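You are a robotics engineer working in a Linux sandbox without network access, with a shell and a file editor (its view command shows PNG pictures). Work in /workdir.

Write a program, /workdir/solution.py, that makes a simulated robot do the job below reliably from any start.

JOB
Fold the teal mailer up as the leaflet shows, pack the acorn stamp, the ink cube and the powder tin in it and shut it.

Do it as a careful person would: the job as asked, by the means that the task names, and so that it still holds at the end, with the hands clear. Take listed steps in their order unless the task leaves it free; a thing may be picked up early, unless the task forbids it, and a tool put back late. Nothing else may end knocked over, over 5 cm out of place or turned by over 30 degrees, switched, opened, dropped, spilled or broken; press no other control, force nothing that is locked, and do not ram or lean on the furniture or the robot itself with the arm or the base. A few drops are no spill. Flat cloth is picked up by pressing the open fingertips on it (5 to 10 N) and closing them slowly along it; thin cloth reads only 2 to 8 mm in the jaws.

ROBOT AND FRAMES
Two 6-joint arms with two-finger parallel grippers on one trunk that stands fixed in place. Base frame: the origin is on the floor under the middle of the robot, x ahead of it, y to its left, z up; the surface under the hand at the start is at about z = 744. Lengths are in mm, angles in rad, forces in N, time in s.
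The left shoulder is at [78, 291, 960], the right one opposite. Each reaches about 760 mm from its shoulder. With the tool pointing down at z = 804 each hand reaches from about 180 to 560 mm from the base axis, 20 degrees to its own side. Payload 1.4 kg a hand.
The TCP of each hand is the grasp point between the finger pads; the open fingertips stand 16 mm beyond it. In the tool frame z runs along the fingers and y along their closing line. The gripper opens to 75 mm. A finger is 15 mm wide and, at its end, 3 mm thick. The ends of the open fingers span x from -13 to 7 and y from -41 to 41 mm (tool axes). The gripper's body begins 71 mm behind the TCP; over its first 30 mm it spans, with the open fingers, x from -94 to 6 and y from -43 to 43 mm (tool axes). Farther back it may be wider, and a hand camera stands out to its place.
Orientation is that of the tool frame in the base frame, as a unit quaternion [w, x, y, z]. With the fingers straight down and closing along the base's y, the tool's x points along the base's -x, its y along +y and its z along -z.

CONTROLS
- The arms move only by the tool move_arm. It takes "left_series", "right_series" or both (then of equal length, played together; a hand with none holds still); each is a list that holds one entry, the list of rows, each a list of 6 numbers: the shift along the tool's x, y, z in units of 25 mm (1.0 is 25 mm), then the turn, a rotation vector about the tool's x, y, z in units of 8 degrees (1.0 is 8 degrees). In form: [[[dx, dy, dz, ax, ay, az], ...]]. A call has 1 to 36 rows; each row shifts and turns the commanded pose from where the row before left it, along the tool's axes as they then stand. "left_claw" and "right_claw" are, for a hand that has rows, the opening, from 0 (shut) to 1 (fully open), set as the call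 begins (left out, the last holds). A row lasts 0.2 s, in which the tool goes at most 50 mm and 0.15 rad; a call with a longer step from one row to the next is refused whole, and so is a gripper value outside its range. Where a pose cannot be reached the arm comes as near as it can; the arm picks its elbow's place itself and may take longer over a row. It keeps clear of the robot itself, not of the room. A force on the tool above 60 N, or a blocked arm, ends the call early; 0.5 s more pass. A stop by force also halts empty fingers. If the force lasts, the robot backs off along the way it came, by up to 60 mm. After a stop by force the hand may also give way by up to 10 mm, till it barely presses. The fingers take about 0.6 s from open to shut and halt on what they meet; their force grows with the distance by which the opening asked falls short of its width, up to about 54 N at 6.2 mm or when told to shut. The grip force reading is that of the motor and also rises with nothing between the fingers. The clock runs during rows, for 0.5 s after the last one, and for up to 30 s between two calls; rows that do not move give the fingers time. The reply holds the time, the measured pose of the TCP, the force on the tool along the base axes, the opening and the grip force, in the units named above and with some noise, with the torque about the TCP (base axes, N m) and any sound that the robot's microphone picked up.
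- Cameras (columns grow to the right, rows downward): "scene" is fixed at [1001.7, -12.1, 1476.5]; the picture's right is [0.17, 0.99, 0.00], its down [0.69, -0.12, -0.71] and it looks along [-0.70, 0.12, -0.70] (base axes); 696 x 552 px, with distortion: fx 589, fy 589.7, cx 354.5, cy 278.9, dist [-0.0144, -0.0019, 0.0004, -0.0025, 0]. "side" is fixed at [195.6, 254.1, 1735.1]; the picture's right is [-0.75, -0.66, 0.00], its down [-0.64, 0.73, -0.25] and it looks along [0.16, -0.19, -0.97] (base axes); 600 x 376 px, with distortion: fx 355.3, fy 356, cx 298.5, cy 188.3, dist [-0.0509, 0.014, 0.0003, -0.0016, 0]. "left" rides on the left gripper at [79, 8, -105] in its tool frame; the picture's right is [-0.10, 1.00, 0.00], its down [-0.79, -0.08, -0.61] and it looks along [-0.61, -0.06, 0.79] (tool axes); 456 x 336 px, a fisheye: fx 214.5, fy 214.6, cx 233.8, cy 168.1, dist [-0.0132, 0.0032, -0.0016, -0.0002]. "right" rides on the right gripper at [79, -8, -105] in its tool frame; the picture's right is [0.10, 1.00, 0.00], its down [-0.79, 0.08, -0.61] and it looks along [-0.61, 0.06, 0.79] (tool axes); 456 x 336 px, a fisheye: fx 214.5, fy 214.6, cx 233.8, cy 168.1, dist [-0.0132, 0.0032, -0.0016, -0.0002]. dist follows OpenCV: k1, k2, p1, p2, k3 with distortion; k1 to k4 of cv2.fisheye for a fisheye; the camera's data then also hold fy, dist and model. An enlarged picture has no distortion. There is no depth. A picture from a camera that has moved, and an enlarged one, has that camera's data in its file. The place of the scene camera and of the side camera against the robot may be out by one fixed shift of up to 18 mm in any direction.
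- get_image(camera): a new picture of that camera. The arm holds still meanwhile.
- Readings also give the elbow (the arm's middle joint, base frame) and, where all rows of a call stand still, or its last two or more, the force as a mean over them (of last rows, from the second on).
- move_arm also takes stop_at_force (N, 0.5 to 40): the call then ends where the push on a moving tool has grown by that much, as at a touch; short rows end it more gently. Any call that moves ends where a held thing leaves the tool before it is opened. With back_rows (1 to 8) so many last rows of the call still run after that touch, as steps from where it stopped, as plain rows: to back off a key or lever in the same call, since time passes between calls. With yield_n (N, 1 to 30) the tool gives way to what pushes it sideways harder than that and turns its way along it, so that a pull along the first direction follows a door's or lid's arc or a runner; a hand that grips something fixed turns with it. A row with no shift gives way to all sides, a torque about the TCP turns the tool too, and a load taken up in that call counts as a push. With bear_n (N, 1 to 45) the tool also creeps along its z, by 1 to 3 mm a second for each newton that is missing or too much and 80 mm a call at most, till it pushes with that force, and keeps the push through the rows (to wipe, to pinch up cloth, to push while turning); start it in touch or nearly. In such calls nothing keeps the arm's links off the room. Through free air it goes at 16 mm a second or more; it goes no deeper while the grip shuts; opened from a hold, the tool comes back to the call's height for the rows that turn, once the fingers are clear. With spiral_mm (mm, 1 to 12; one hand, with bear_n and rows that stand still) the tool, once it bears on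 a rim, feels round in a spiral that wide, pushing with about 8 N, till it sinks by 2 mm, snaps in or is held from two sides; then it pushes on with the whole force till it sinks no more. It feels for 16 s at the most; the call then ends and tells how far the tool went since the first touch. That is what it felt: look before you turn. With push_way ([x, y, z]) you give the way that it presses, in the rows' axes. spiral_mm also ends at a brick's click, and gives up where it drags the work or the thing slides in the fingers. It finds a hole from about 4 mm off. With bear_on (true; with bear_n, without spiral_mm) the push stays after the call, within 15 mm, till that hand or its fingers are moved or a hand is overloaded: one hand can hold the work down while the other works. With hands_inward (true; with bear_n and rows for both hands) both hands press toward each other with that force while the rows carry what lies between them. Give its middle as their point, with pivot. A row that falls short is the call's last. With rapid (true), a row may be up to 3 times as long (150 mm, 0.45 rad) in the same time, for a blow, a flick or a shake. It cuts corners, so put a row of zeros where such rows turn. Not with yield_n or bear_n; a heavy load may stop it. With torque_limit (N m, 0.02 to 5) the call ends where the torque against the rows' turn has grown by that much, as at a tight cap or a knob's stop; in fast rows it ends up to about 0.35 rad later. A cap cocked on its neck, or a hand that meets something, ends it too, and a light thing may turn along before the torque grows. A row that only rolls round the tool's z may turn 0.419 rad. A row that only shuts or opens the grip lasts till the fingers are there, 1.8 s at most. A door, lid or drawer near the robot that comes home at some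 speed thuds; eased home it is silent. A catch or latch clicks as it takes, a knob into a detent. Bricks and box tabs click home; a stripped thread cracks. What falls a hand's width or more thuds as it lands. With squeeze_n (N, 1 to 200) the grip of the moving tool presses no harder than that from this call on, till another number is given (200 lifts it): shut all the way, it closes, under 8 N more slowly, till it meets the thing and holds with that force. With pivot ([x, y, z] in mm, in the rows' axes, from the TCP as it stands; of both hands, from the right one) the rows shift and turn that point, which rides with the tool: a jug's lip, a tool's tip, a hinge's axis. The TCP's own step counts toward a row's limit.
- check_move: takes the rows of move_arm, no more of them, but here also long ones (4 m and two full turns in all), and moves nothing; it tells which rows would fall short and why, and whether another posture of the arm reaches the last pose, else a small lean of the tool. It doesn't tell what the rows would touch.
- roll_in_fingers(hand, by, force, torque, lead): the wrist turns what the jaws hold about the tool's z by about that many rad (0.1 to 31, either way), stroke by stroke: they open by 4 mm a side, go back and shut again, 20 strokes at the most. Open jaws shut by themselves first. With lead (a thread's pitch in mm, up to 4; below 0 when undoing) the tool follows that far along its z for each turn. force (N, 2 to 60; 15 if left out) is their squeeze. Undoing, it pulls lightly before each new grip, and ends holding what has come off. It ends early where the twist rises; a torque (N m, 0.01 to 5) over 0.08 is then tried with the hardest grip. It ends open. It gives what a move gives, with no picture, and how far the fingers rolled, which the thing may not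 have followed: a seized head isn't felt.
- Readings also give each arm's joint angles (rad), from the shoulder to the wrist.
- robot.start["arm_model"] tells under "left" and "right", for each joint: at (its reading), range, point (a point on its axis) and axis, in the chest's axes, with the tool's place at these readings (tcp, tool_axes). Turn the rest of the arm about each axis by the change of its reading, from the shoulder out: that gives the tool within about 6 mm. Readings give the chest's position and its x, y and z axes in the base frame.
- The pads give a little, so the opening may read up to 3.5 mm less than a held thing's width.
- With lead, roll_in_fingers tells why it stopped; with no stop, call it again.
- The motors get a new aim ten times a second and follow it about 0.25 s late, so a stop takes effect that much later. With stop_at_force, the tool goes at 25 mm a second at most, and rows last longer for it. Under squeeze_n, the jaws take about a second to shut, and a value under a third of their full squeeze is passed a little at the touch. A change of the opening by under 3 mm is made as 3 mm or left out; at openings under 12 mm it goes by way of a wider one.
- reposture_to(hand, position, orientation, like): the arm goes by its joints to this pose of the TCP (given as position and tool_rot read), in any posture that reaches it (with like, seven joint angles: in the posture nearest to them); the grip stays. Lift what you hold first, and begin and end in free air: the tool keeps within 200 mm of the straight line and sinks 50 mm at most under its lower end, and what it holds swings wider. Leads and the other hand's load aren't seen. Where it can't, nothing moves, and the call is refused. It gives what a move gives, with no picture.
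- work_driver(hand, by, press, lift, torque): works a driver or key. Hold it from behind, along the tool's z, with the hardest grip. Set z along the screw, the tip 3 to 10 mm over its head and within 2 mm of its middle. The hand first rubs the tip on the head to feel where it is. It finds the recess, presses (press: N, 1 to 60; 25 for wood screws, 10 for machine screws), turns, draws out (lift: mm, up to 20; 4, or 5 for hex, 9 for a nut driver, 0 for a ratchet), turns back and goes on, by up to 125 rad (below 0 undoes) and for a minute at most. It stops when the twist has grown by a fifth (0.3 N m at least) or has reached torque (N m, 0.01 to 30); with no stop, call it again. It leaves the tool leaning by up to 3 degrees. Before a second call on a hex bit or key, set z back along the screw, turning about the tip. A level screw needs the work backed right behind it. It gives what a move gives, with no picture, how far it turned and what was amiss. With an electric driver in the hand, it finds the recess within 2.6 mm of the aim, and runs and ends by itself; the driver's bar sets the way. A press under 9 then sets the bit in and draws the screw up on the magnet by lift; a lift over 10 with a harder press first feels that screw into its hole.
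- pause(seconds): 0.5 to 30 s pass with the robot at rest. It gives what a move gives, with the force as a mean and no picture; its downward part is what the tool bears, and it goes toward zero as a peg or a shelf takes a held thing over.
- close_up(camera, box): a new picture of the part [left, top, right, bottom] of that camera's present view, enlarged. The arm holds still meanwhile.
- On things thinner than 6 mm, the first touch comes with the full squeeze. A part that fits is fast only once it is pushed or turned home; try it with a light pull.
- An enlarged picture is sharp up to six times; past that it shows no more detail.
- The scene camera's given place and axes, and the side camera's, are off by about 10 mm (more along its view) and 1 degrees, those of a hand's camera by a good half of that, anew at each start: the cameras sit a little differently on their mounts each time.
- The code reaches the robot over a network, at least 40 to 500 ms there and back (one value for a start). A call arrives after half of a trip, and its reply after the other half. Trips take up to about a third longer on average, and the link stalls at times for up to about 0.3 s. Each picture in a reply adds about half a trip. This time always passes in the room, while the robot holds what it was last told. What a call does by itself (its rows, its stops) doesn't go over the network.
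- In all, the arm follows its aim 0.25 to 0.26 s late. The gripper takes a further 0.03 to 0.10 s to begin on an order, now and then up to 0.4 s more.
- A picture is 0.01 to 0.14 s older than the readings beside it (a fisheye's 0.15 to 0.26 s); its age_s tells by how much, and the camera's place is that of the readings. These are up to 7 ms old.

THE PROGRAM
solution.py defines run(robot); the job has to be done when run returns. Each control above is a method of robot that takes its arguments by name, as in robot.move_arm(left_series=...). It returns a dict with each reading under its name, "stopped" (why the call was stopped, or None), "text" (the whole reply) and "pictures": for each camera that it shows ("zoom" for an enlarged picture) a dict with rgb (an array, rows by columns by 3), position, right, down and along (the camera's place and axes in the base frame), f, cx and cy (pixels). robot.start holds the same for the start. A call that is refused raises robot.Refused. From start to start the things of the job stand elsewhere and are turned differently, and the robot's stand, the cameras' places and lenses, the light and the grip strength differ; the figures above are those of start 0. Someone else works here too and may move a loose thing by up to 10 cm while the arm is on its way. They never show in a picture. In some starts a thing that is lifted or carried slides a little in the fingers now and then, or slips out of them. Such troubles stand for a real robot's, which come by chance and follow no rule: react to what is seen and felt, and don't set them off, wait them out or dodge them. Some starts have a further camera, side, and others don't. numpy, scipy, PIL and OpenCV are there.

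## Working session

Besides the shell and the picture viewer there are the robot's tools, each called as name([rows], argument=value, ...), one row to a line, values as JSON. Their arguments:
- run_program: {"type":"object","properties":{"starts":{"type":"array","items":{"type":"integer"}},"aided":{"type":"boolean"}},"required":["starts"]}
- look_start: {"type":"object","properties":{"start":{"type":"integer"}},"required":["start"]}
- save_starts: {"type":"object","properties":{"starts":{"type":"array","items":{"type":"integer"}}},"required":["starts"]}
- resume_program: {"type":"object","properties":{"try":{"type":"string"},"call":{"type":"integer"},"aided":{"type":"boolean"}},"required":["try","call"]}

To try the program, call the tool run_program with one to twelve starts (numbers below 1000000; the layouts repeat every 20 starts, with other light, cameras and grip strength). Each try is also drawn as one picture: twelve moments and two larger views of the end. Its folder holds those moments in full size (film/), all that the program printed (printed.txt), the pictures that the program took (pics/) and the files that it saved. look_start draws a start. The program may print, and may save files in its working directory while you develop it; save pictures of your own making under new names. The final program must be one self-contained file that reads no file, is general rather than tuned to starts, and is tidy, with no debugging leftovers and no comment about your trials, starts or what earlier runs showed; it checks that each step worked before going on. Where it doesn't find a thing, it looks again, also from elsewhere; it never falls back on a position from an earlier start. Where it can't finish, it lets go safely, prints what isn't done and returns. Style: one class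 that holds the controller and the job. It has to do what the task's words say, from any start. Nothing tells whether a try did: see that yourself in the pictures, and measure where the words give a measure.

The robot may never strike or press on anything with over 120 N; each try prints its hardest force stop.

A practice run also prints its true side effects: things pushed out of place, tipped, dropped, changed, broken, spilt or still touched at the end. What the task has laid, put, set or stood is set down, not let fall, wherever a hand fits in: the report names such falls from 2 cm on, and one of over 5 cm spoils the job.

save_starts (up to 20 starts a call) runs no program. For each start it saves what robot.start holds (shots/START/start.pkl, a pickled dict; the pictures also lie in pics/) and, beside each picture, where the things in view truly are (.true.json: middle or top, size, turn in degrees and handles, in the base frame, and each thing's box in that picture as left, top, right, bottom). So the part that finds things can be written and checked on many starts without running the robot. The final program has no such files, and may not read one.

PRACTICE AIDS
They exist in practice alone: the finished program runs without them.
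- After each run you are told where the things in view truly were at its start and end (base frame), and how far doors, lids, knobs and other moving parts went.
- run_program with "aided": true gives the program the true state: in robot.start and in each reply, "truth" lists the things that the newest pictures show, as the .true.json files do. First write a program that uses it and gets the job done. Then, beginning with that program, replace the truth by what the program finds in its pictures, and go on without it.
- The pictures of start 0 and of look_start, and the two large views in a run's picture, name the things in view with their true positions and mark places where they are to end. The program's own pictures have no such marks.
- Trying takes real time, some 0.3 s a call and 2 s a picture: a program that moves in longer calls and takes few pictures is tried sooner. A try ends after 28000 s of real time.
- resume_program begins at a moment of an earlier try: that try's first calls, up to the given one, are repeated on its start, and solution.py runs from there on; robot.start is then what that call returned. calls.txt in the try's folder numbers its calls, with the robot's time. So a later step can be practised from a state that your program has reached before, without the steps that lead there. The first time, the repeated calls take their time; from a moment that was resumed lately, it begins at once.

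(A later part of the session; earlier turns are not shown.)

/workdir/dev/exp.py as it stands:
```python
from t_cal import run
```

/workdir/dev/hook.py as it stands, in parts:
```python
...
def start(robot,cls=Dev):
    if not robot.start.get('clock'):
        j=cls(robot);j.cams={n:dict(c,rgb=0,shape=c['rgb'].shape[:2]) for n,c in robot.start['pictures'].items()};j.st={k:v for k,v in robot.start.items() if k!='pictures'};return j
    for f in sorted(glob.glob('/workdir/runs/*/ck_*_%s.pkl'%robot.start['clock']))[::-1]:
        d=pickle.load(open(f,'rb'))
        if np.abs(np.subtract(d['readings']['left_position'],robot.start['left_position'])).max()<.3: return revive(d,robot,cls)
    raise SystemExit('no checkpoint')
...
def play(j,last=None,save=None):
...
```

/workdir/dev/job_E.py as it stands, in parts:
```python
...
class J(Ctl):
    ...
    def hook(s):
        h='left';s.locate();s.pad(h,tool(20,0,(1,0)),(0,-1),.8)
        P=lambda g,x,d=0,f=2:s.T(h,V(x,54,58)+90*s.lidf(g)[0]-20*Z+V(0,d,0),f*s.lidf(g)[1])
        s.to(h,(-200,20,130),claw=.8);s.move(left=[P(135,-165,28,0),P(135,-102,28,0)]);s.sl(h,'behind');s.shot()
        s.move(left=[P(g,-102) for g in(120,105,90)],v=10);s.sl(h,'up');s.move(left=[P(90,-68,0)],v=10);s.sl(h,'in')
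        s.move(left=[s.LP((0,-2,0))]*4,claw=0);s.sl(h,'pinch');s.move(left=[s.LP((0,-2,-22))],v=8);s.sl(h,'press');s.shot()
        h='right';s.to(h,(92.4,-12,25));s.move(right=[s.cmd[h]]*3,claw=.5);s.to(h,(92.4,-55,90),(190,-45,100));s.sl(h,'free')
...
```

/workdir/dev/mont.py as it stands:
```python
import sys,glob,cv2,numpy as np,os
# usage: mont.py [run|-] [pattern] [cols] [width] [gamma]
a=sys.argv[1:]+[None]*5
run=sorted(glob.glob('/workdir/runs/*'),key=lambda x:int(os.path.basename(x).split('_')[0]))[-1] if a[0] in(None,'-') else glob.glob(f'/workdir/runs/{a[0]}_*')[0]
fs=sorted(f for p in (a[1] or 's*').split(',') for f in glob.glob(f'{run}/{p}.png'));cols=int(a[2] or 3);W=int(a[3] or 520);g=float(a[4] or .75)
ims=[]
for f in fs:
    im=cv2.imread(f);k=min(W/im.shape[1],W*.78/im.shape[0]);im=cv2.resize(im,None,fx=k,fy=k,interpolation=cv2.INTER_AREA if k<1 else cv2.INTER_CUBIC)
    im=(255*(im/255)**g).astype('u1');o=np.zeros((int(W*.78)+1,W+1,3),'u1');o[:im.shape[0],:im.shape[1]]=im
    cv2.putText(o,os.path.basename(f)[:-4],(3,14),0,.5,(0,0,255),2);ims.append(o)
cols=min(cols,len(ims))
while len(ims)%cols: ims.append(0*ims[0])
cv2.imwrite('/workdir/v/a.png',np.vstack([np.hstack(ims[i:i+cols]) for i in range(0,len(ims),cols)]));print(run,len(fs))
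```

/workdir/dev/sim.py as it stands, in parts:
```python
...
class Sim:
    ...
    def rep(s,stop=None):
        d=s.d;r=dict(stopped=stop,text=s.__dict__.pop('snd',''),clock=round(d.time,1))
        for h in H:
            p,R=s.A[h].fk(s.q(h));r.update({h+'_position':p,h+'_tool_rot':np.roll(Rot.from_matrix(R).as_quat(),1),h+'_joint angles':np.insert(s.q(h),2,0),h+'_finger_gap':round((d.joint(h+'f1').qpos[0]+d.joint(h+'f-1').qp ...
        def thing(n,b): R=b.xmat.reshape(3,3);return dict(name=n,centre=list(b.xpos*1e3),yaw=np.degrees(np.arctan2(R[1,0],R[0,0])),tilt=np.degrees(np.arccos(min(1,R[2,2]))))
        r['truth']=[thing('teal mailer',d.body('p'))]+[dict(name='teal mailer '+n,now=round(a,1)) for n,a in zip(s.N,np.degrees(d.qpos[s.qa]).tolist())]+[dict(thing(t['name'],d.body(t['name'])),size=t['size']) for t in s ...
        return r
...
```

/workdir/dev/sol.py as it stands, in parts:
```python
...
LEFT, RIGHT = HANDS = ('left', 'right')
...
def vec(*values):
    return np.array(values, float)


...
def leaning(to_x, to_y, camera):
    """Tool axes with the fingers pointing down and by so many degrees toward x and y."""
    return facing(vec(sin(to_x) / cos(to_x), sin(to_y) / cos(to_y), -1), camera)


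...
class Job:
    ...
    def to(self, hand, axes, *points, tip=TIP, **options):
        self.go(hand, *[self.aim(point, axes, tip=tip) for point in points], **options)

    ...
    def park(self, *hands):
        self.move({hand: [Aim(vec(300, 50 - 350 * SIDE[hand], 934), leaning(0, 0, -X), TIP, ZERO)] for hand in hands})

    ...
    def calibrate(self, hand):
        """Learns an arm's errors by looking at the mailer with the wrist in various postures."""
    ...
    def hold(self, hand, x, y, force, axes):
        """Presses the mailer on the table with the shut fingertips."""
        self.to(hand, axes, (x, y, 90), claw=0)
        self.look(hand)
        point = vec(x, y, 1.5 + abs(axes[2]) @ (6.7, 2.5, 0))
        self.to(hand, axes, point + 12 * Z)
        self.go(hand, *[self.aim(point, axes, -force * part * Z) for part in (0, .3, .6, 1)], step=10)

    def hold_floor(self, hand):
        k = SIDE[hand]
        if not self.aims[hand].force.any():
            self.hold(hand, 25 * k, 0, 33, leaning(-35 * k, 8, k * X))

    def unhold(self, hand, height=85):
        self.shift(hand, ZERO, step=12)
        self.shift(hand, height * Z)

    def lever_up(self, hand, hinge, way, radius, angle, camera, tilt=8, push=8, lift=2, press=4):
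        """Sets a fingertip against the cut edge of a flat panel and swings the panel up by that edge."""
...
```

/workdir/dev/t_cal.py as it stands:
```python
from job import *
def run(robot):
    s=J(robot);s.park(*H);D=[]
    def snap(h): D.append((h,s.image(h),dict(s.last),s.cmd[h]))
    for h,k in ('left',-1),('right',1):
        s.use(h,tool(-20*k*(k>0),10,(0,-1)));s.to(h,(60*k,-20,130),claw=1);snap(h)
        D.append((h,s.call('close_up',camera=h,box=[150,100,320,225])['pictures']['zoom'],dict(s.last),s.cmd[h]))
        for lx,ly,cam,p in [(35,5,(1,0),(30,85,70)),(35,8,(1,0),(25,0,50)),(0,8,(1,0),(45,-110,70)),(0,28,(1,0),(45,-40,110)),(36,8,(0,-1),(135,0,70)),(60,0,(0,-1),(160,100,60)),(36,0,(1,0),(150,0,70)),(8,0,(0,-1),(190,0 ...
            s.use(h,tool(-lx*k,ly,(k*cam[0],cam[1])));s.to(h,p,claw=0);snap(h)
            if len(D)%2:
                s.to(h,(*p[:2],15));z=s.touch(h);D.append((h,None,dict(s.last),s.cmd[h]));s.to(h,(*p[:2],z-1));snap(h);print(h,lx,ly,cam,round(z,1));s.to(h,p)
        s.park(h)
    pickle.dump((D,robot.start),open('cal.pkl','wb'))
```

```bash
cd /workdir/dev && python - <<'E'
s=open('sim.py').read()
s=s.replace("round((d.joint(h+'f1').qpos[0]+d.joint(h+'f-1').qpos[0])*1e3,1)","round(max(0,d.joint(h+'f1').qpos[0]*2e3+2.5*(s.st['g'][h]==0)),1)")
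open('sim.py','w').write(s)
E
./s -f 1 | tail -n +9 | sed 's/ e [-0-9 ]* F/ F/'
```

```text
 680 L -44 31 136 F 2 0 0 g3 | fw=5 {Lpad-/fw:42 Lpad+/fw:41 Lfin-/fw:16 Lfin+/fw:8}
 683 L -44 -27 105 F 0 0 3 g4 | fw=40 bw=43 X=390 Y=123 Z=775 tilt=44
 684 R 30 100 6 F 0 1 0 g0 | Y=125
 684 R 30 101 35 F -1 2 -1 g0 | X=392
 686 L -45 -52 31 F 1 2 0 g4 | fw=89 bw=32 X=376 Z=737 tilt=0
 689 R 131 -21 150 F 0 3 0 g0 | X=380 Y=123
 690 R 138 -2 2 F 1 1 40 g0 | rwt=2 {Lfin-/fw:17 Rpad+/row:36 Rpad-/row:5}
 691 L -42 -66 28 F 3 2 -2 g4 | fw=65
 692 L -44 -67 28 F 0 0 -1 g38 | fw=59
   fw=59 bw=32 rwt=2 X=381 Y=122 Z=737 yaw=-85
== 2 crease the front wall, from call 29
 708 L -21 -35 32 F 1 -8 9 g38 | fw=124 {Lpad-/fw:9}
 709 L -21 -19 5 F 6 1 18 g37 | fw=178 lfe=-59 rfe=-59 {floor/lfe:40 floor/rfe:40 lfe/low:11 rfe/row:11}
 710 L -26 -63 47 F 0 3 -1 g38 | fw=92 lfe=-48 rfe=-48
   fw=92 bw=32 lfe=-48 rfe=-48 rwt=2 X=382 Y=122 Z=737 yaw=-85
== 3 raise the back wall, from call 36
 722 L -107 208 55 F 0 0 1 g60 | bw=29 {Lpad+/llw:1}
 723 L -102 81 128 F -2 5 0 g60 | bw=76 l=6 {Lpad-/llw:2}
 730 L -102 59 84 F -2 3 1 g2 | bw=79 l=3 llw=-2 X=376 yaw=-83 {Lpad-/llw:44 Lpad+/llw:49}
 733 L -101 -12 29 F 9 2 11 g3 | fw=90 bw=173 l=-85 lbe=-53 rbe=-53 {floor/lbe:41 floor/rbe:41 lbe/low:11 rbe/row:11 Lfin+/llw:16 Lfin-/llw:12}
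 735 L -104 41 83 F -1 -2 0 g1 | bw=99 l=-22 lbe=-48 rbe=-48 Z=739
 736 L -101 49 81 F -1 0 0 g45 | bw=94 l=-32 llw=0 Z=737
 737 L -199 -1 112 F 1 4 0 g45 | bw=85 l=-36
   fw=90 bw=85 l=-36 lfe=-47 lbe=-48 rfe=-47 rbe=-48 X=375 Y=123 Z=737 yaw=-83
== 4 fold the right ears, from call 47
 748 L -26 -2 5 F 0 0 34 g0 |  {Lpad+/floor:23 Lpad-/floor:11}
 762 R 105 23 25 F 3 4 -2 g0 | bw=83 rbe=76 {Rfin+/rbe:1 Rpad+/rbe:2 Rpad-/rbe:2}
 763 R 175 61 79 F 0 3 -1 g0 | bw=79 rbe=31
 767 R 165 61 70 F 0 2 0 g0 | fw=88
 770 R 62 47 26 F 4 -4 3 g0 | rbe=164 {Rpad+/rbe:3 Rpad-/rbe:2}
 771 R 111 22 24 F 0 -3 1 g0 | rbe=83
 772 R 159 1 70 F -2 2 -1 g0 | l=-38
 770 R 63 -45 22 F 2 4 1 g0 | fw=83 rfe=165 {Rpad-/rfe:3 Rfin-/rfe:1 Rpad+/rfe:4}
 771 R 110 -23 26 F -2 2 -1 g0 | fw=80 rfe=83
   fw=80 bw=79 l=-38 lfe=-47 lbe=-47 rfe=83 rbe=83 X=375 Y=123 Z=737 yaw=-83
== 5 fold the left ears, from call 67
 748 R 26 -1 5 F 0 0 34 g0 |  {Rpad-/floor:23 Rpad+/floor:11}
 762 L -105 23 25 F -4 4 -3 g0 | bw=85 lbe=76 {Lfin-/lbe:1 Lpad-/lbe:2 Lpad+/lbe:2}
 763 L -174 61 80 F 0 3 -1 g0 | bw=81 lbe=31
 770 L -62 49 26 F -5 -3 4 g0 | bw=74 lbe=164 {Lpad-/lbe:3 Lpad+/lbe:2}
 771 L -112 22 23 F 2 -3 1 g0 | lbe=84
 772 L -159 1 70 F 2 1 -1 g0 | fw=82
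 770 L -61 -45 23 F -4 4 1 g0 | lfe=166 {Lpad+/lfe:3 Lfin+/lfe:2 Lpad-/lfe:4}
 771 L -112 -22 25 F 2 2 -1 g0 | fw=80 lfe=84
   fw=80 bw=75 l=-39 lfe=84 lbe=84 rfe=83 rbe=82 X=375 Y=123 Z=737 yaw=-83
== 6 square the walls, from call 89
 779 L -75 -55 42 F 2 -4 2 g0 | fw=95 {Lpad+/fw:1}
 780 L -199 1 80 F 3 -2 0 g0 | fw=92
 785 L -77 59 29 F 0 7 -1 g0 | bw=95 {Lpad-/bw:3 Lpad+/bw:2 lbe/low:1 rbe/row:1}
 786 L -189 61 79 F 0 2 -1 g0 | bw=85
   fw=92 bw=85 l=-39 lfe=84 lbe=83 rfe=82 rbe=82 X=375 Y=123 Z=737 yaw=-83
== 7 raise the left side, from call 97
 634 L -216 -5 -1 F -9 0 2 g53 |  {Lpad+/table:6 Lpad+/liw:5}
 639 L -215 -5 16 F -9 1 -1 g53 | low=4 lwt=4 liw=4
 639 L -188 -5 50 F -6 0 2 g53 | low=0 lwt=13 liw=48
 643 L -195 -4 63 F 1 0 -1 g52 | lwt=2 liw=19
 805 L -225 -7 14 F 2 0 2 g45 | fw=90
 806 L -181 -5 35 F -6 1 0 g45 | low=3 lwt=12 liw=46 {Lpad+/liw:3}
 813 L -173 -4 41 F -1 1 0 g4 | low=9 {Lpad+/liw:29 Lpad-/liw:29}
 816 L -141 -4 44 F -9 2 2 g4 | lwt=63 liw=42 Y=121 {Lfin+/liw:7 Lfin-/liw:9}
 817 L -91 -7 93 F -2 1 -6 g4 | bw=83 lfe=88 lbe=87 low=79 lwt=20 liw=13 Y=119 {lfe/low:1 lbe/low:1}
 818 L -137 -8 79 F 1 2 -2 g4 | lfe=86 lbe=85 low=44 lwt=26 liw=19
 819 L -140 -8 79 F 0 0 0 g38 | low=38
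   fw=89 bw=83 l=-39 lfe=86 lbe=85 low=38 lwt=26 liw=19 rfe=82 rbe=82 X=374 Y=120 Z=737 yaw=-82
== 8 crease the left side, from call 113
 830 L -137 -9 15 F -6 0 8 g0 | low=0 lwt=112 liw=45 {Lfin-/liwtab:1 Lpad+/liw:9 Lpad-/liw:2 lbe/liw:1 lbe/liwtab:1 lfe/liwtab:0}
 831 L -160 -7 75 F 2 1 -2 g0 | low=34 lwt=57 liw=23
 835 L -97 -9 46 F -6 1 1 g0 | lfe=90 lbe=89 low=89 {Lpad-/low:1 Lpad+/low:4 lfe/low:0 lbe/low:0}
 836 L -136 -8 23 F 2 -1 2 g0 | lfe=86 lbe=85 low=44
   fw=88 bw=82 l=-39 lfe=86 lbe=85 low=44 lwt=56 liw=22 rfe=82 rbe=81 X=374 Y=120 Z=737 yaw=-82
== 9 roll the left side, from call 121
 847 L -128 -7 29 F -4 -1 1 g56 | low=69 lwt=66 liw=25 {Lpad-/liw:2 lfe/low:0}
 847 L -114 -5 37 F -4 2 0 g54 | low=71 {lbe/low:0}
 847 L -103 -5 38 F -6 1 2 g53 | lfe=88 low=77 lwt=69 liw=28 {Lpad+/low:3}
 847 L -99 -4 35 F -3 0 0 g49 | lbe=88 low=83 lwt=80 liw=32
 847 L -96 -4 32 F -3 -2 4 g42 | low=87 lwt=88 liw=38 {lbe/liw:6}
 847 L -95 -4 30 F -3 -2 6 g32 | lwt=95 liw=47 {lfe/liw:1 lbe/lwt:2}
 847 L -95 -4 30 F -3 -2 6 g21 | low=89 lwt=97 liw=61 {Lfin+/low:1}
 848 L -90 -4 30 F 1 0 6 g11 | lwt=72 liw=108 {floor/liwtab:12 Lpad+/low:41 Lfin+/low:15 Lpad-/liw:53 Lfin-/liw:16}
 849 L -90 -4 30 F 0 -1 4 g12 | lfe=90 lwt=78 liw=102
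   heard: click, click
 850 L -90 1 7 F 0 -3 18 g11 | lbe=90 lwt=83 liw=98
 851 L -92 -4 12 F 1 1 -2 g26 |  {floor/liwtab:0 lfe/liw:8 lbe/liw:8 Lpad+/low:20 Lfin+/low:20 Lpad-/liw:25 Lfin-/liw:25}
   fw=88 bw=83 l=-39 lfe=90 lbe=90 low=90 lwt=82 liw=98 rfe=82 rbe=81 X=374 Y=120 Z=737 yaw=-82
== 10 raise the right side, from call 135
 797 L -27 -1 5 F 0 0 34 g0 |  {Lpad+/floor:23 Lpad-/floor:11}
 634 R 216 -6 -1 F 9 -1 2 g53 |  {Rpad-/table:6 Rpad-/riw:5}
 639 R 215 -6 16 F 9 1 -1 g53 | row=4 rwt=4 riw=4
 639 R 188 -6 50 F 6 -1 3 g53 | row=0 rwt=14 riw=47
 643 R 195 -6 62 F -1 1 -1 g52 | rwt=2 riw=18
 806 R 181 -6 35 F 5 0 0 g45 | row=3 rwt=12 riw=45 {Rpad-/riw:2}
 813 R 172 -5 41 F 1 0 0 g3 | row=10 riw=43 {Rpad-/riw:33 Rpad+/riw:51 Rfin-/riw:7 Rfin+/riw:5}
 816 R 142 -5 44 F 10 0 2 g4 | row=8 rwt=64 riw=41 Y=123 {Rfin+/riwtab:8 Rfin-/riwtab:6}
 817 R 94 -6 93 F 4 1 -5 g4 | rfe=87 rbe=86 row=76 rwt=23 riw=14 {lfe/low:0 rfe/row:1 rbe/row:0}
 818 R 139 -6 79 F -3 5 -1 g4 | rfe=85 row=43 rwt=28 riw=19
 819 R 140 -7 79 F 0 0 0 g38 | row=36
   fw=87 bw=82 l=-40 lfe=90 lbe=90 low=90 lwt=82 liw=98 rfe=85 rbe=85 row=36 rwt=28 riw=19 X=375 Y=123 Z=737 yaw=-82
== 11 crease the right side, from call 156
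 830 R 134 -7 15 F 6 1 8 g0 | rfe=88 rbe=88 row=0 rwt=115 riw=45 {Rfin+/riwtab:1 Rpad-/riw:9 Rpad+/riw:2 rbe/riw:1 rbe/riwtab:1 rfe/riwtab:1}
 831 R 159 -7 75 F -2 1 -1 g0 | rfe=85 rbe=85 row=32 rwt=58 riw=22
 835 R 98 -9 45 F 6 -1 2 g0 | rfe=89 rbe=89 row=88 {Rpad+/row:1 Rpad-/row:4 rfe/row:0 rbe/row:0}
 836 R 136 -9 23 F -1 -1 1 g0 | rfe=85 rbe=85 row=43
   fw=87 bw=82 l=-40 lfe=90 lbe=90 low=90 lwt=82 liw=98 rfe=85 rbe=85 row=43 rwt=58 riw=21 X=375 Y=123 Z=737 yaw=-82
== 12 roll the right side, from call 164
 847 R 128 -7 29 F 3 -2 2 g56 | row=68 rwt=68 riw=24 {Rpad+/riw:2 rfe/row:0}
 847 R 114 -5 37 F 2 0 0 g54 | row=70 {rbe/row:0}
 847 R 104 -4 39 F 5 -1 3 g53 | rfe=87 row=76 rwt=70 riw=26 {Rpad-/row:4}
 847 R 100 -4 37 F 4 -2 3 g49 | rbe=88 row=83 rwt=80 riw=30
 847 R 97 -4 33 F 4 -2 4 g42 | rfe=89 row=87 rwt=88 riw=36 {rbe/riw:5}
 847 R 96 -3 33 F 4 -2 6 g32 | rwt=94 riw=45 {rfe/riw:0 rbe/rwt:3}
 847 R 95 -3 33 F 4 -2 6 g21 | row=89 rwt=96 riw=60 {Rfin-/row:1}
 848 R 91 -3 33 F 0 0 6 g11 | rwt=72 riw=108 {Rpad-/row:42 Rfin-/row:15 Rpad+/riw:53 floor/riwtab:11 Rfin+/riw:13}
   heard: click, click
 849 R 90 -3 32 F 0 0 4 g12 | rbe=90 rwt=82 riw=98
 850 R 90 0 14 F 1 -3 17 g11 | 
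 851 R 92 -4 12 F 0 0 0 g26 |  {Rpad-/row:23 Rfin-/row:23 Rpad+/riw:25 Rfin+/riw:25}
   fw=86 bw=82 l=-40 lfe=90 lbe=90 low=90 lwt=82 liw=98 rfe=90 rbe=90 row=90 rwt=82 riw=98 X=375 Y=123 Z=737 yaw=-82
OK to 12 call 178 clock 343.2
real 36
```

```bash
cd /workdir/dev
cat > t_needle.py <<'E'
from hook import *
class D(Dev):
    top=0
    def note(s,r):
        super().note(r);s.top=max(s.top,sum(abs(t.get('now',0)) for t in s.truth.values()))
def run(robot):
    s=start(robot,D);play(s,0);s.park(LEFT);s.calibrate(RIGHT);s.hold(RIGHT,30,100,30,leaning(-35,-8,X));out=[]
    for press,push in (4,8),(1,8),(8,8),(4,5),(4,11):
        o=''
        for tilt in 3,8,14,20:
            print('T',press,push,tilt);s.top=0;ok=s.lever_up(LEFT,vec(-45,54,0),Y,165.5,8,-X,tilt,push,2,press);o+=' %d%s'%(s.top,'' if ok else 'x')
        out.append(o)
    s.unhold(RIGHT);s.hold_floor(LEFT);s.to(RIGHT,leaning(0,0,-Y),(230,-6,90))
    for press,push in (4,8),(1,8),(4,5):
        o=''
        for tilt in 3,8,14,20:
            print('T',press,push,tilt);s.top=0;ok=s.lever_up(RIGHT,vec(154,-6,0),-X,64,12,-Y,tilt,push,1.6,press);o+=' %d%s'%(s.top,'' if ok else 'x')
        out.append(o)
    print(' |'.join(out))
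E
echo "from t_needle import run" > exp.py
```

```text
(no output)
```

run_program(starts=[34,54,74], aided=true)

```text
start 34: the program ran to its end; ended at 330 s after 230 calls; force stops 0; side effects: so mailer is still touched; picture: runs/052_start34/film.png
truly, at the start (base frame, mm): teal mailer middle [374.0, 121.0, 737.0], turned -84.0 degrees; acorn stamp middle [485.0, -214.0, 753.0], turned 34.0 degrees; teal mailer inside top [378.0, 121.0, 738.0], turned -84.0 degrees; ink cube middle [522.0, -275.0, 751.0], turned 20.0 degrees; powder tin middle [549.0, -341.0, 752.0], turned 38.0 degrees; teal mailer right front ear middle [305.0, -3.0, 737.0], turned to -0.0 degrees (shut 90.0, open 0.0); teal mailer front wall middle [292.0, 112.0, 737.0], turned to 0.0 degrees (shut 90.0, open 0.0); teal mailer right outer wall middle [387.0, -3.0, 737.0], turned to -0.0 degrees (shut 90.0, open 0.0); teal mailer right wall top middle [390.0, -36.0, 737.0], turned to 0.0 degrees (shut 90.0, open 0.0); teal mailer right inner wall middle [394.0, -67.0, 737.0], turned to 0.0 degrees (shut 90.0, open 0.0); teal mailer left front ear middle [280.0, 228.0, 737.0], turned to -0.0 degrees (shut 90.0, open 0.0); teal mailer right back ear middle [467.0, 14.0, 737.0], turned to 0.0 degrees (shut 90.0, open 0.0); teal mailer back wall middle [457.0, 130.0, 737.0], turned to -0.0 degrees (shut 90.0, open 0.0); teal mailer left outer wall middle [361.0, 245.0, 737.0], turned to -0.0 degrees (shut 90.0, open 0.0); teal mailer left wall top middle [357.0, 277.0, 737.0], turned to 0.0 degrees (shut 90.0, open 0.0); teal mailer left back ear middle [443.0, 245.0, 737.0], turned to 0.0 degrees (shut 90.0, open 0.0)
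truly, at the end (base frame, mm): teal mailer middle [398.0, 157.0, 737.0], turned -104.0 degrees; acorn stamp middle [485.0, -214.0, 753.0], turned 34.0 degrees; teal mailer inside top [402.0, 156.0, 738.0], turned -104.0 degrees; ink cube middle [522.0, -275.0, 751.0], turned 20.0 degrees; powder tin middle [549.0, -341.0, 752.0], turned 38.0 degrees; teal mailer right inner wall middle [354.0, -27.0, 738.0], turned to 1.0 degrees (shut 90.0, open 0.0); teal mailer right wall top middle [361.0, 4.0, 737.0], turned to 0.9 degrees (shut 90.0, open 0.0); teal mailer back wall middle [479.0, 137.0, 737.0], turned to 0.0 degrees (shut 90.0, open 0.0); teal mailer front wall middle [318.0, 176.0, 737.0], turned to 0.1 degrees (shut 90.0, open 0.0); teal mailer right outer wall middle [369.0, 35.0, 737.0], turned to -0.0 degrees (shut 90.0, open 0.0); teal mailer left outer wall middle [428.0, 278.0, 737.0], turned to 0.2 degrees (shut 90.0, open 0.0); teal mailer left back ear middle [505.0, 251.0, 737.0], turned to 0.2 degrees (shut 90.0, open 0.0); teal mailer left front ear middle [346.0, 289.0, 737.0], turned to 0.0 degrees (shut 90.0, open 0.0); teal mailer right front ear middle [292.0, 63.0, 737.0], turned to 0.0 degrees (shut 90.0, open 0.0); teal mailer left wall top middle [435.0, 310.0, 737.0], turned to -0.1 degrees (shut 90.0, open 0.0); teal mailer right back ear middle [450.0, 25.0, 737.0], turned to 0.4 degrees (shut 90.0, open 0.0)
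truly, parts that move: teal mailer right front ear turns from 90 (shut) to 0 (open) degrees: -0 at the start, -0 to -0 on the way, 0 at the end; teal mailer front wall turns from 90 (shut) to 0 (open) degrees: 0 at the start, -0.3 to 3 on the way, 0.1 at the end; teal mailer right outer wall turns from 90 (shut) to 0 (open) degrees: -0 at the start, -0 to 4 on the way, -0 at the end; teal mailer right wall top turns from 90 (shut) to 0 (open) degrees: 0 at the start, -0.1 to 5.3 on the way, 0.9 at the end; teal mailer right inner wall turns from 90 (shut) to 0 (open) degrees: 0 at the start, -0.1 to 5.3 on the way, 1 at the end; teal mailer left front ear turns from 90 (shut) to 0 (open) degrees: -0 at the start, -0.1 to -0 on the way, 0 at the end; teal mailer right back ear turns from 90 (shut) to 0 (open) degrees: 0 at the start, 0 to 0.4 on the way, 0.4 at the end; teal mailer back wall turns from 90 (shut) to 0 (open) degrees: -0 at the start, -0 to 7.6 on the way, 0 at the end
 643#230 R 228 -4 15 e 0 -2 -1 F 2 -2 0 g53 | row=0 rwt=1 riw=1
 10 11 10 2x | 10 11 10 3x | 11 11 11 2x | 10 11 10 3x | 11x 12x 12x 2x | 11 11 11 11 | 11 11 12 12 | 10 12 12 10

start 54: the program ran to its end; ended at 290 s after 230 calls; force stops 0; side effects: so mailer is still touched; picture: runs/052_start54/film.png
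truly, at the start (base frame, mm): teal mailer middle [374.0, 121.0, 737.0], turned -84.0 degrees; acorn stamp middle [485.0, -214.0, 753.0], turned 34.0 degrees; teal mailer inside top [378.0, 121.0, 738.0], turned -84.0 degrees; ink cube middle [522.0, -275.0, 751.0], turned 20.0 degrees; powder tin middle [549.0, -341.0, 752.0], turned 38.0 degrees; teal mailer front wall middle [292.0, 112.0, 737.0], turned to 0.0 degrees (shut 90.0, open 0.0); teal mailer right front ear middle [305.0, -3.0, 737.0], turned to -0.0 degrees (shut 90.0, open 0.0); teal mailer right outer wall middle [387.0, -3.0, 737.0], turned to -0.0 degrees (shut 90.0, open 0.0); teal mailer right wall top middle [390.0, -36.0, 737.0], turned to 0.0 degrees (shut 90.0, open 0.0); teal mailer back wall middle [457.0, 130.0, 737.0], turned to -0.0 degrees (shut 90.0, open 0.0); teal mailer right back ear middle [467.0, 14.0, 737.0], turned to 0.0 degrees (shut 90.0, open 0.0); teal mailer right inner wall middle [394.0, -67.0, 737.0], turned to 0.0 degrees (shut 90.0, open 0.0); teal mailer left front ear middle [280.0, 228.0, 737.0], turned to -0.0 degrees (shut 90.0, open 0.0); teal mailer left outer wall middle [361.0, 245.0, 737.0], turned to -0.0 degrees (shut 90.0, open 0.0); teal mailer left wall top middle [357.0, 277.0, 737.0], turned to 0.0 degrees (shut 90.0, open 0.0); teal mailer left back ear middle [443.0, 245.0, 737.0], turned to 0.0 degrees (shut 90.0, open 0.0)
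truly, at the end (base frame, mm): teal mailer middle [381.0, 133.0, 737.0], turned -89.0 degrees; acorn stamp middle [485.0, -214.0, 753.0], turned 34.0 degrees; teal mailer inside top [385.0, 133.0, 738.0], turned -89.0 degrees; ink cube middle [522.0, -275.0, 751.0], turned 20.0 degrees; powder tin middle [549.0, -341.0, 752.0], turned 38.0 degrees; teal mailer right inner wall middle [383.0, -57.0, 738.0], turned to 1.0 degrees (shut 90.0, open 0.0); teal mailer right wall top middle [383.0, -25.0, 737.0], turned to 0.8 degrees (shut 90.0, open 0.0); teal mailer front wall middle [298.0, 132.0, 737.0], turned to 0.1 degrees (shut 90.0, open 0.0); teal mailer left outer wall middle [380.0, 258.0, 737.0], turned to 0.1 degrees (shut 90.0, open 0.0); teal mailer right outer wall middle [382.0, 8.0, 737.0], turned to -0.0 degrees (shut 90.0, open 0.0); teal mailer back wall middle [464.0, 133.0, 737.0], turned to -0.0 degrees (shut 90.0, open 0.0); teal mailer left front ear middle [298.0, 248.0, 737.0], turned to -0.0 degrees (shut 90.0, open 0.0); teal mailer left back ear middle [462.0, 249.0, 737.0], turned to 0.1 degrees (shut 90.0, open 0.0); teal mailer left wall top middle [380.0, 290.0, 737.0], turned to -0.1 degrees (shut 90.0, open 0.0); teal mailer right front ear middle [301.0, 16.0, 737.0], turned to 0.0 degrees (shut 90.0, open 0.0); teal mailer right back ear middle [464.0, 17.0, 737.0], turned to 0.3 degrees (shut 90.0, open 0.0)
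truly, parts that move: teal mailer front wall turns from 90 (shut) to 0 (open) degrees: 0 at the start, -0.1 to 2.9 on the way, 0.1 at the end; teal mailer right front ear turns from 90 (shut) to 0 (open) degrees: -0 at the start, -0.1 to -0 on the way, 0 at the end; teal mailer right outer wall turns from 90 (shut) to 0 (open) degrees: -0 at the start, -0 to 4.2 on the way, -0 at the end; teal mailer right wall top turns from 90 (shut) to 0 (open) degrees: 0 at the start, -0.1 to 4.8 on the way, 0.8 at the end; teal mailer back wall turns from 90 (shut) to 0 (open) degrees: -0 at the start, -0 to 7.9 on the way, -0 at the end; teal mailer right back ear turns from 90 (shut) to 0 (open) degrees: 0 at the start, 0 to 0.3 on the way, 0.3 at the end; teal mailer right inner wall turns from 90 (shut) to 0 (open) degrees: 0 at the start, -0.1 to 4.5 on the way, 1 at the end; teal mailer left front ear turns from 90 (shut) to 0 (open) degrees: -0 at the start, -0.1 to -0 on the way, -0 at the end
 643#230 R 229 -6 13 e 0 -1 -1 F 1 -4 1 g52 | row=0 rwt=1 riw=1 Y=133
 10 11 11 2x | 11 2x 2x 2x | 11 12 3x 12 | 11 11 2x 2x | 12 2x 1x 1x | 11 13 11 11 | 12 11 10 12 | 10 11 10 10

start 74: the program ran to its end; ended at 287 s after 230 calls; force stops 0; side effects: so mailer is still touched; picture: runs/052_start74/film.png
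truly, at the start (base frame, mm): teal mailer middle [374.0, 121.0, 737.0], turned -84.0 degrees; acorn stamp middle [485.0, -214.0, 753.0], turned 34.0 degrees; teal mailer inside top [378.0, 121.0, 738.0], turned -84.0 degrees; ink cube middle [522.0, -275.0, 751.0], turned 20.0 degrees; powder tin middle [549.0, -341.0, 752.0], turned 38.0 degrees; teal mailer front wall middle [292.0, 112.0, 737.0], turned to 0.0 degrees (shut 90.0, open 0.0); teal mailer right front ear middle [305.0, -3.0, 737.0], turned to -0.0 degrees (shut 90.0, open 0.0); teal mailer left front ear middle [280.0, 228.0, 737.0], turned to -0.0 degrees (shut 90.0, open 0.0); teal mailer right outer wall middle [387.0, -3.0, 737.0], turned to -0.0 degrees (shut 90.0, open 0.0); teal mailer right wall top middle [390.0, -36.0, 737.0], turned to 0.0 degrees (shut 90.0, open 0.0); teal mailer left outer wall middle [361.0, 245.0, 737.0], turned to -0.0 degrees (shut 90.0, open 0.0); teal mailer back wall middle [457.0, 130.0, 737.0], turned to -0.0 degrees (shut 90.0, open 0.0); teal mailer right inner wall middle [394.0, -67.0, 737.0], turned to 0.0 degrees (shut 90.0, open 0.0); teal mailer left wall top middle [357.0, 277.0, 737.0], turned to 0.0 degrees (shut 90.0, open 0.0); teal mailer right back ear middle [467.0, 14.0, 737.0], turned to 0.0 degrees (shut 90.0, open 0.0); teal mailer left inner wall middle [354.0, 309.0, 737.0], turned to 0.0 degrees (shut 90.0, open 0.0)
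truly, at the end (base frame, mm): teal mailer middle [376.0, 126.0, 737.0], turned -86.0 degrees; acorn stamp middle [485.0, -214.0, 753.0], turned 34.0 degrees; teal mailer inside top [380.0, 127.0, 738.0], turned -86.0 degrees; ink cube middle [522.0, -275.0, 751.0], turned 20.0 degrees; powder tin middle [549.0, -341.0, 752.0], turned 38.0 degrees; teal mailer right inner wall middle [388.0, -62.0, 738.0], turned to 1.0 degrees (shut 90.0, open 0.0); teal mailer right wall top middle [386.0, -31.0, 737.0], turned to 0.9 degrees (shut 90.0, open 0.0); teal mailer front wall middle [294.0, 121.0, 737.0], turned to 0.3 degrees (shut 90.0, open 0.0); teal mailer left outer wall middle [368.0, 251.0, 737.0], turned to 0.4 degrees (shut 90.0, open 0.0); teal mailer right outer wall middle [384.0, 2.0, 737.0], turned to -0.0 degrees (shut 90.0, open 0.0); teal mailer back wall middle [459.0, 132.0, 737.0], turned to -0.0 degrees (shut 90.0, open 0.0); teal mailer left front ear middle [288.0, 237.0, 737.0], turned to -0.0 degrees (shut 90.0, open 0.0); teal mailer left back ear middle [450.0, 247.0, 737.0], turned to 0.1 degrees (shut 90.0, open 0.0); teal mailer right front ear middle [302.0, 5.0, 737.0], turned to -0.0 degrees (shut 90.0, open 0.0); teal mailer left wall top middle [366.0, 283.0, 737.0], turned to -0.1 degrees (shut 90.0, open 0.0); teal mailer right back ear middle [465.0, 16.0, 737.0], turned to 0.2 degrees (shut 90.0, open 0.0)
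truly, parts that move: teal mailer front wall turns from 90 (shut) to 0 (open) degrees: 0 at the start, -0.2 to 2.9 on the way, 0.3 at the end; teal mailer right front ear turns from 90 (shut) to 0 (open) degrees: -0 at the start, -0 to -0 on the way, -0 at the end; teal mailer left front ear turns from 90 (shut) to 0 (open) degrees: -0 at the start, -0.1 to -0 on the way, -0 at the end; teal mailer right outer wall turns from 90 (shut) to 0 (open) degrees: -0 at the start, -0 to 3.9 on the way, -0 at the end; teal mailer right wall top turns from 90 (shut) to 0 (open) degrees: 0 at the start, -0.1 to 4.9 on the way, 0.9 at the end; teal mailer left outer wall turns from 90 (shut) to 0 (open) degrees: -0 at the start, -0 to 0.6 on the way, 0.4 at the end; teal mailer back wall turns from 90 (shut) to 0 (open) degrees: -0 at the start, -0 to 7.8 on the way, -0 at the end; teal mailer right inner wall turns from 90 (shut) to 0 (open) degrees: 0 at the start, 0 to 4.7 on the way, 1 at the end
 643#230 R 229 -10 13 e 1 -2 -2 F -1 2 -1 g53 | row=0 rwt=1 riw=1
 10 11 11 11 | 11 11 11 2x | 11 12 11 2x | 11 12 11 3x | 12 11 12 2x | 10 12 11 13 | 11 12 11 12 | 10 11 11 10
```

```bash
cd /workdir; head -52 runs/052_start34/out.txt | cut -c1-150; grep -A7 "T 4 5 3" runs/052_start34/out.txt | head -8; python dev/mont.py 052 's00[1-6]*,s01[1-3]*' 3 520 .8
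```

```text
== 0 find the mailer, from call 0
 599#1 L -231 -81 192 e -1 -1 0 F 2 -2 -1 g75 R 470 -81 191 e 0 -1 -1 F 0 1 1 g75 | X=374 Y=121 Z=737 yaw=-84
 603 look1 S 0.70/0.70/0.70  d 4 25 -4 -1 tip 
 593#4 L -61 -14 130 e 1 0 0 F -2 -3 0 g75 | 
 596 look2 L 0.98  d 6 12 -2 0 tip 15 -13 3
 593#7 L -131 -8 80 e 0 -1 0 F 1 -3 1 g75 | 
 596 look3 L 0.95  d 0 -1 1 0 tip 0 1 0
 593#9 L -131 -7 79 e 1 0 -1 F -1 -1 0 g75 | 
 596 look4 L 0.96  d 0 0 0 0 tip 1 -1 0
 593#11 L -52 -65 79 e 0 0 -1 F 2 1 0 g75 | 
 596 look5 L 0.97  d -2 0 1 0 tip -2 1 0
 593#13 L -57 35 68 e -1 -1 -2 F 1 -4 0 g75 | 
 596 look6 L 0.96  d 0 0 0 0 tip 0 -1 0
   X=374 Y=121 Z=737 yaw=-84
OK to 0 call 15 clock 20.9
 7#16 L -291 -43 194 e 1 -1 -2 F -1 1 -1 g75 | 
 593#17 R 57 -26 130 e -1 0 0 F 3 -4 0 g75 | 
 596 look7 R 0.98  d 4 4 1 0 tip 7 -7 0
 593#20 R 126 -33 80 e -2 1 0 F 0 2 1 g75 | 
 596 look8 R 0.96  d 0 2 -1 0 tip 2 1 3
 593#22 R 127 -33 80 e 0 0 0 F 3 -3 0 g75 | 
 596 look9 R 0.96  d 0 0 0 0 tip -1 0 0
 593#24 R 38 -75 80 e 0 -1 0 F 1 0 0 g75 | 
 596 look10 R 0.96  d -1 -1 0 0 tip 1 2 -1
 593#26 R 63 22 72 e 1 -2 2 F 0 -1 1 g75 | 
 596 look11 R 0.96  d 0 0 0 0 tip 0 -1 0
 7#28 R 31 99 91 e 1 -1 1 F -4 7 -1 g0 GIVE 0 7 | 
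 7 look12 R 0.96  d 0 -1 0 0 tip -1 0 1
 7#30 R 30 99 19 e 0 -1 2 F -3 4 0 g0 GIVE 0 6 | 
 7#31 R 38 93 -9 e 8 -7 -14 F -1 1 29 g0 GIVE 2 4 | 
T 4 8 3
 631#32 L -44 -124 44 e 1 -2 0 F -1 -2 1 g53 | 
 632 look13 L 0.90  d -1 1 0 0 tip 1 1 0
 633#34 L -42 -124 6 e 3 -2 -1 F 0 0 2 g53 | 
 634#35 L -44 -107 0 e 1 5 1 F 1 -4 4 g54 | 
 639#36 L -46 -104 22 e -1 6 0 F -1 -6 -2 g54 | fw=2 bw=7 X=377 Y=123 Z=743 tilt=7
 643#37 L -45 -123 24 e 2 -1 -1 F 1 1 -2 g53 | bw=0 Z=737 tilt=0
T 4 8 8
 631#38 L -44 -125 43 e 1 -3 -1 F -1 -1 -1 g53 | 
 632 look14 L 0.93  d 2 1 0 -1 tip 4 -3 0
 633#40 L -43 -123 7 e 2 -1 0 F -1 -1 1 g53 | 
 634#41 L -44 -107 0 e 1 5 1 F 0 -7 3 g54 | yaw=-86
 639#42 L -47 -103 24 e -2 7 2 F -2 -6 -2 g54 | bw=7 X=379 Y=125 Z=744 tilt=8
 643#43 L -46 -124 25 e 1 -2 -1 F 1 1 -2 g53 | bw=0 Z=737 tilt=0
T 4 8 14
 631#44 L -42 -125 43 e 3 -2 -1 F 1 0 -2 g53 | 
 632 look15 L 0.93  d 2 2 0 -1 tip 4 -3 0
 633#46 L -42 -122 8 e 3 1 1 F 0 0 1 g53 | 
 634#47 L -45 -120 0 e 0 -8 1 F 2 -15 15 g54 | 
 639#48 L -47 -103 23 e -2 7 1 F 0 -7 -2 g54 | bw=7 X=381 Z=743 tilt=7
 643#49 L -47 -122 25 e 1 0 -1 F 0 -1 0 g53 | bw=0 Z=737 tilt=0
T 4 8 20
T 4 5 3
 631#104 L -45 -122 44 e 0 0 0 F 0 -2 0 g53 | 
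 632 look25 L 0.92  d 0 1 0 0 tip 1 0 0
 633#106 L -44 -122 7 e 1 1 0 F 2 1 0 g53 | 
 634#107 L -43 -109 0 e 2 3 1 F -1 -7 1 g53 | 
 639#108 L -44 -107 22 e 1 3 0 F -1 -5 -2 g53 | fw=2 bw=7 Z=743 tilt=7
 643#109 L -44 -121 24 e 1 1 0 F -1 1 -1 g53 | bw=0 Z=737 tilt=0
T 4 5 8
/workdir/runs/052_start34 9
```

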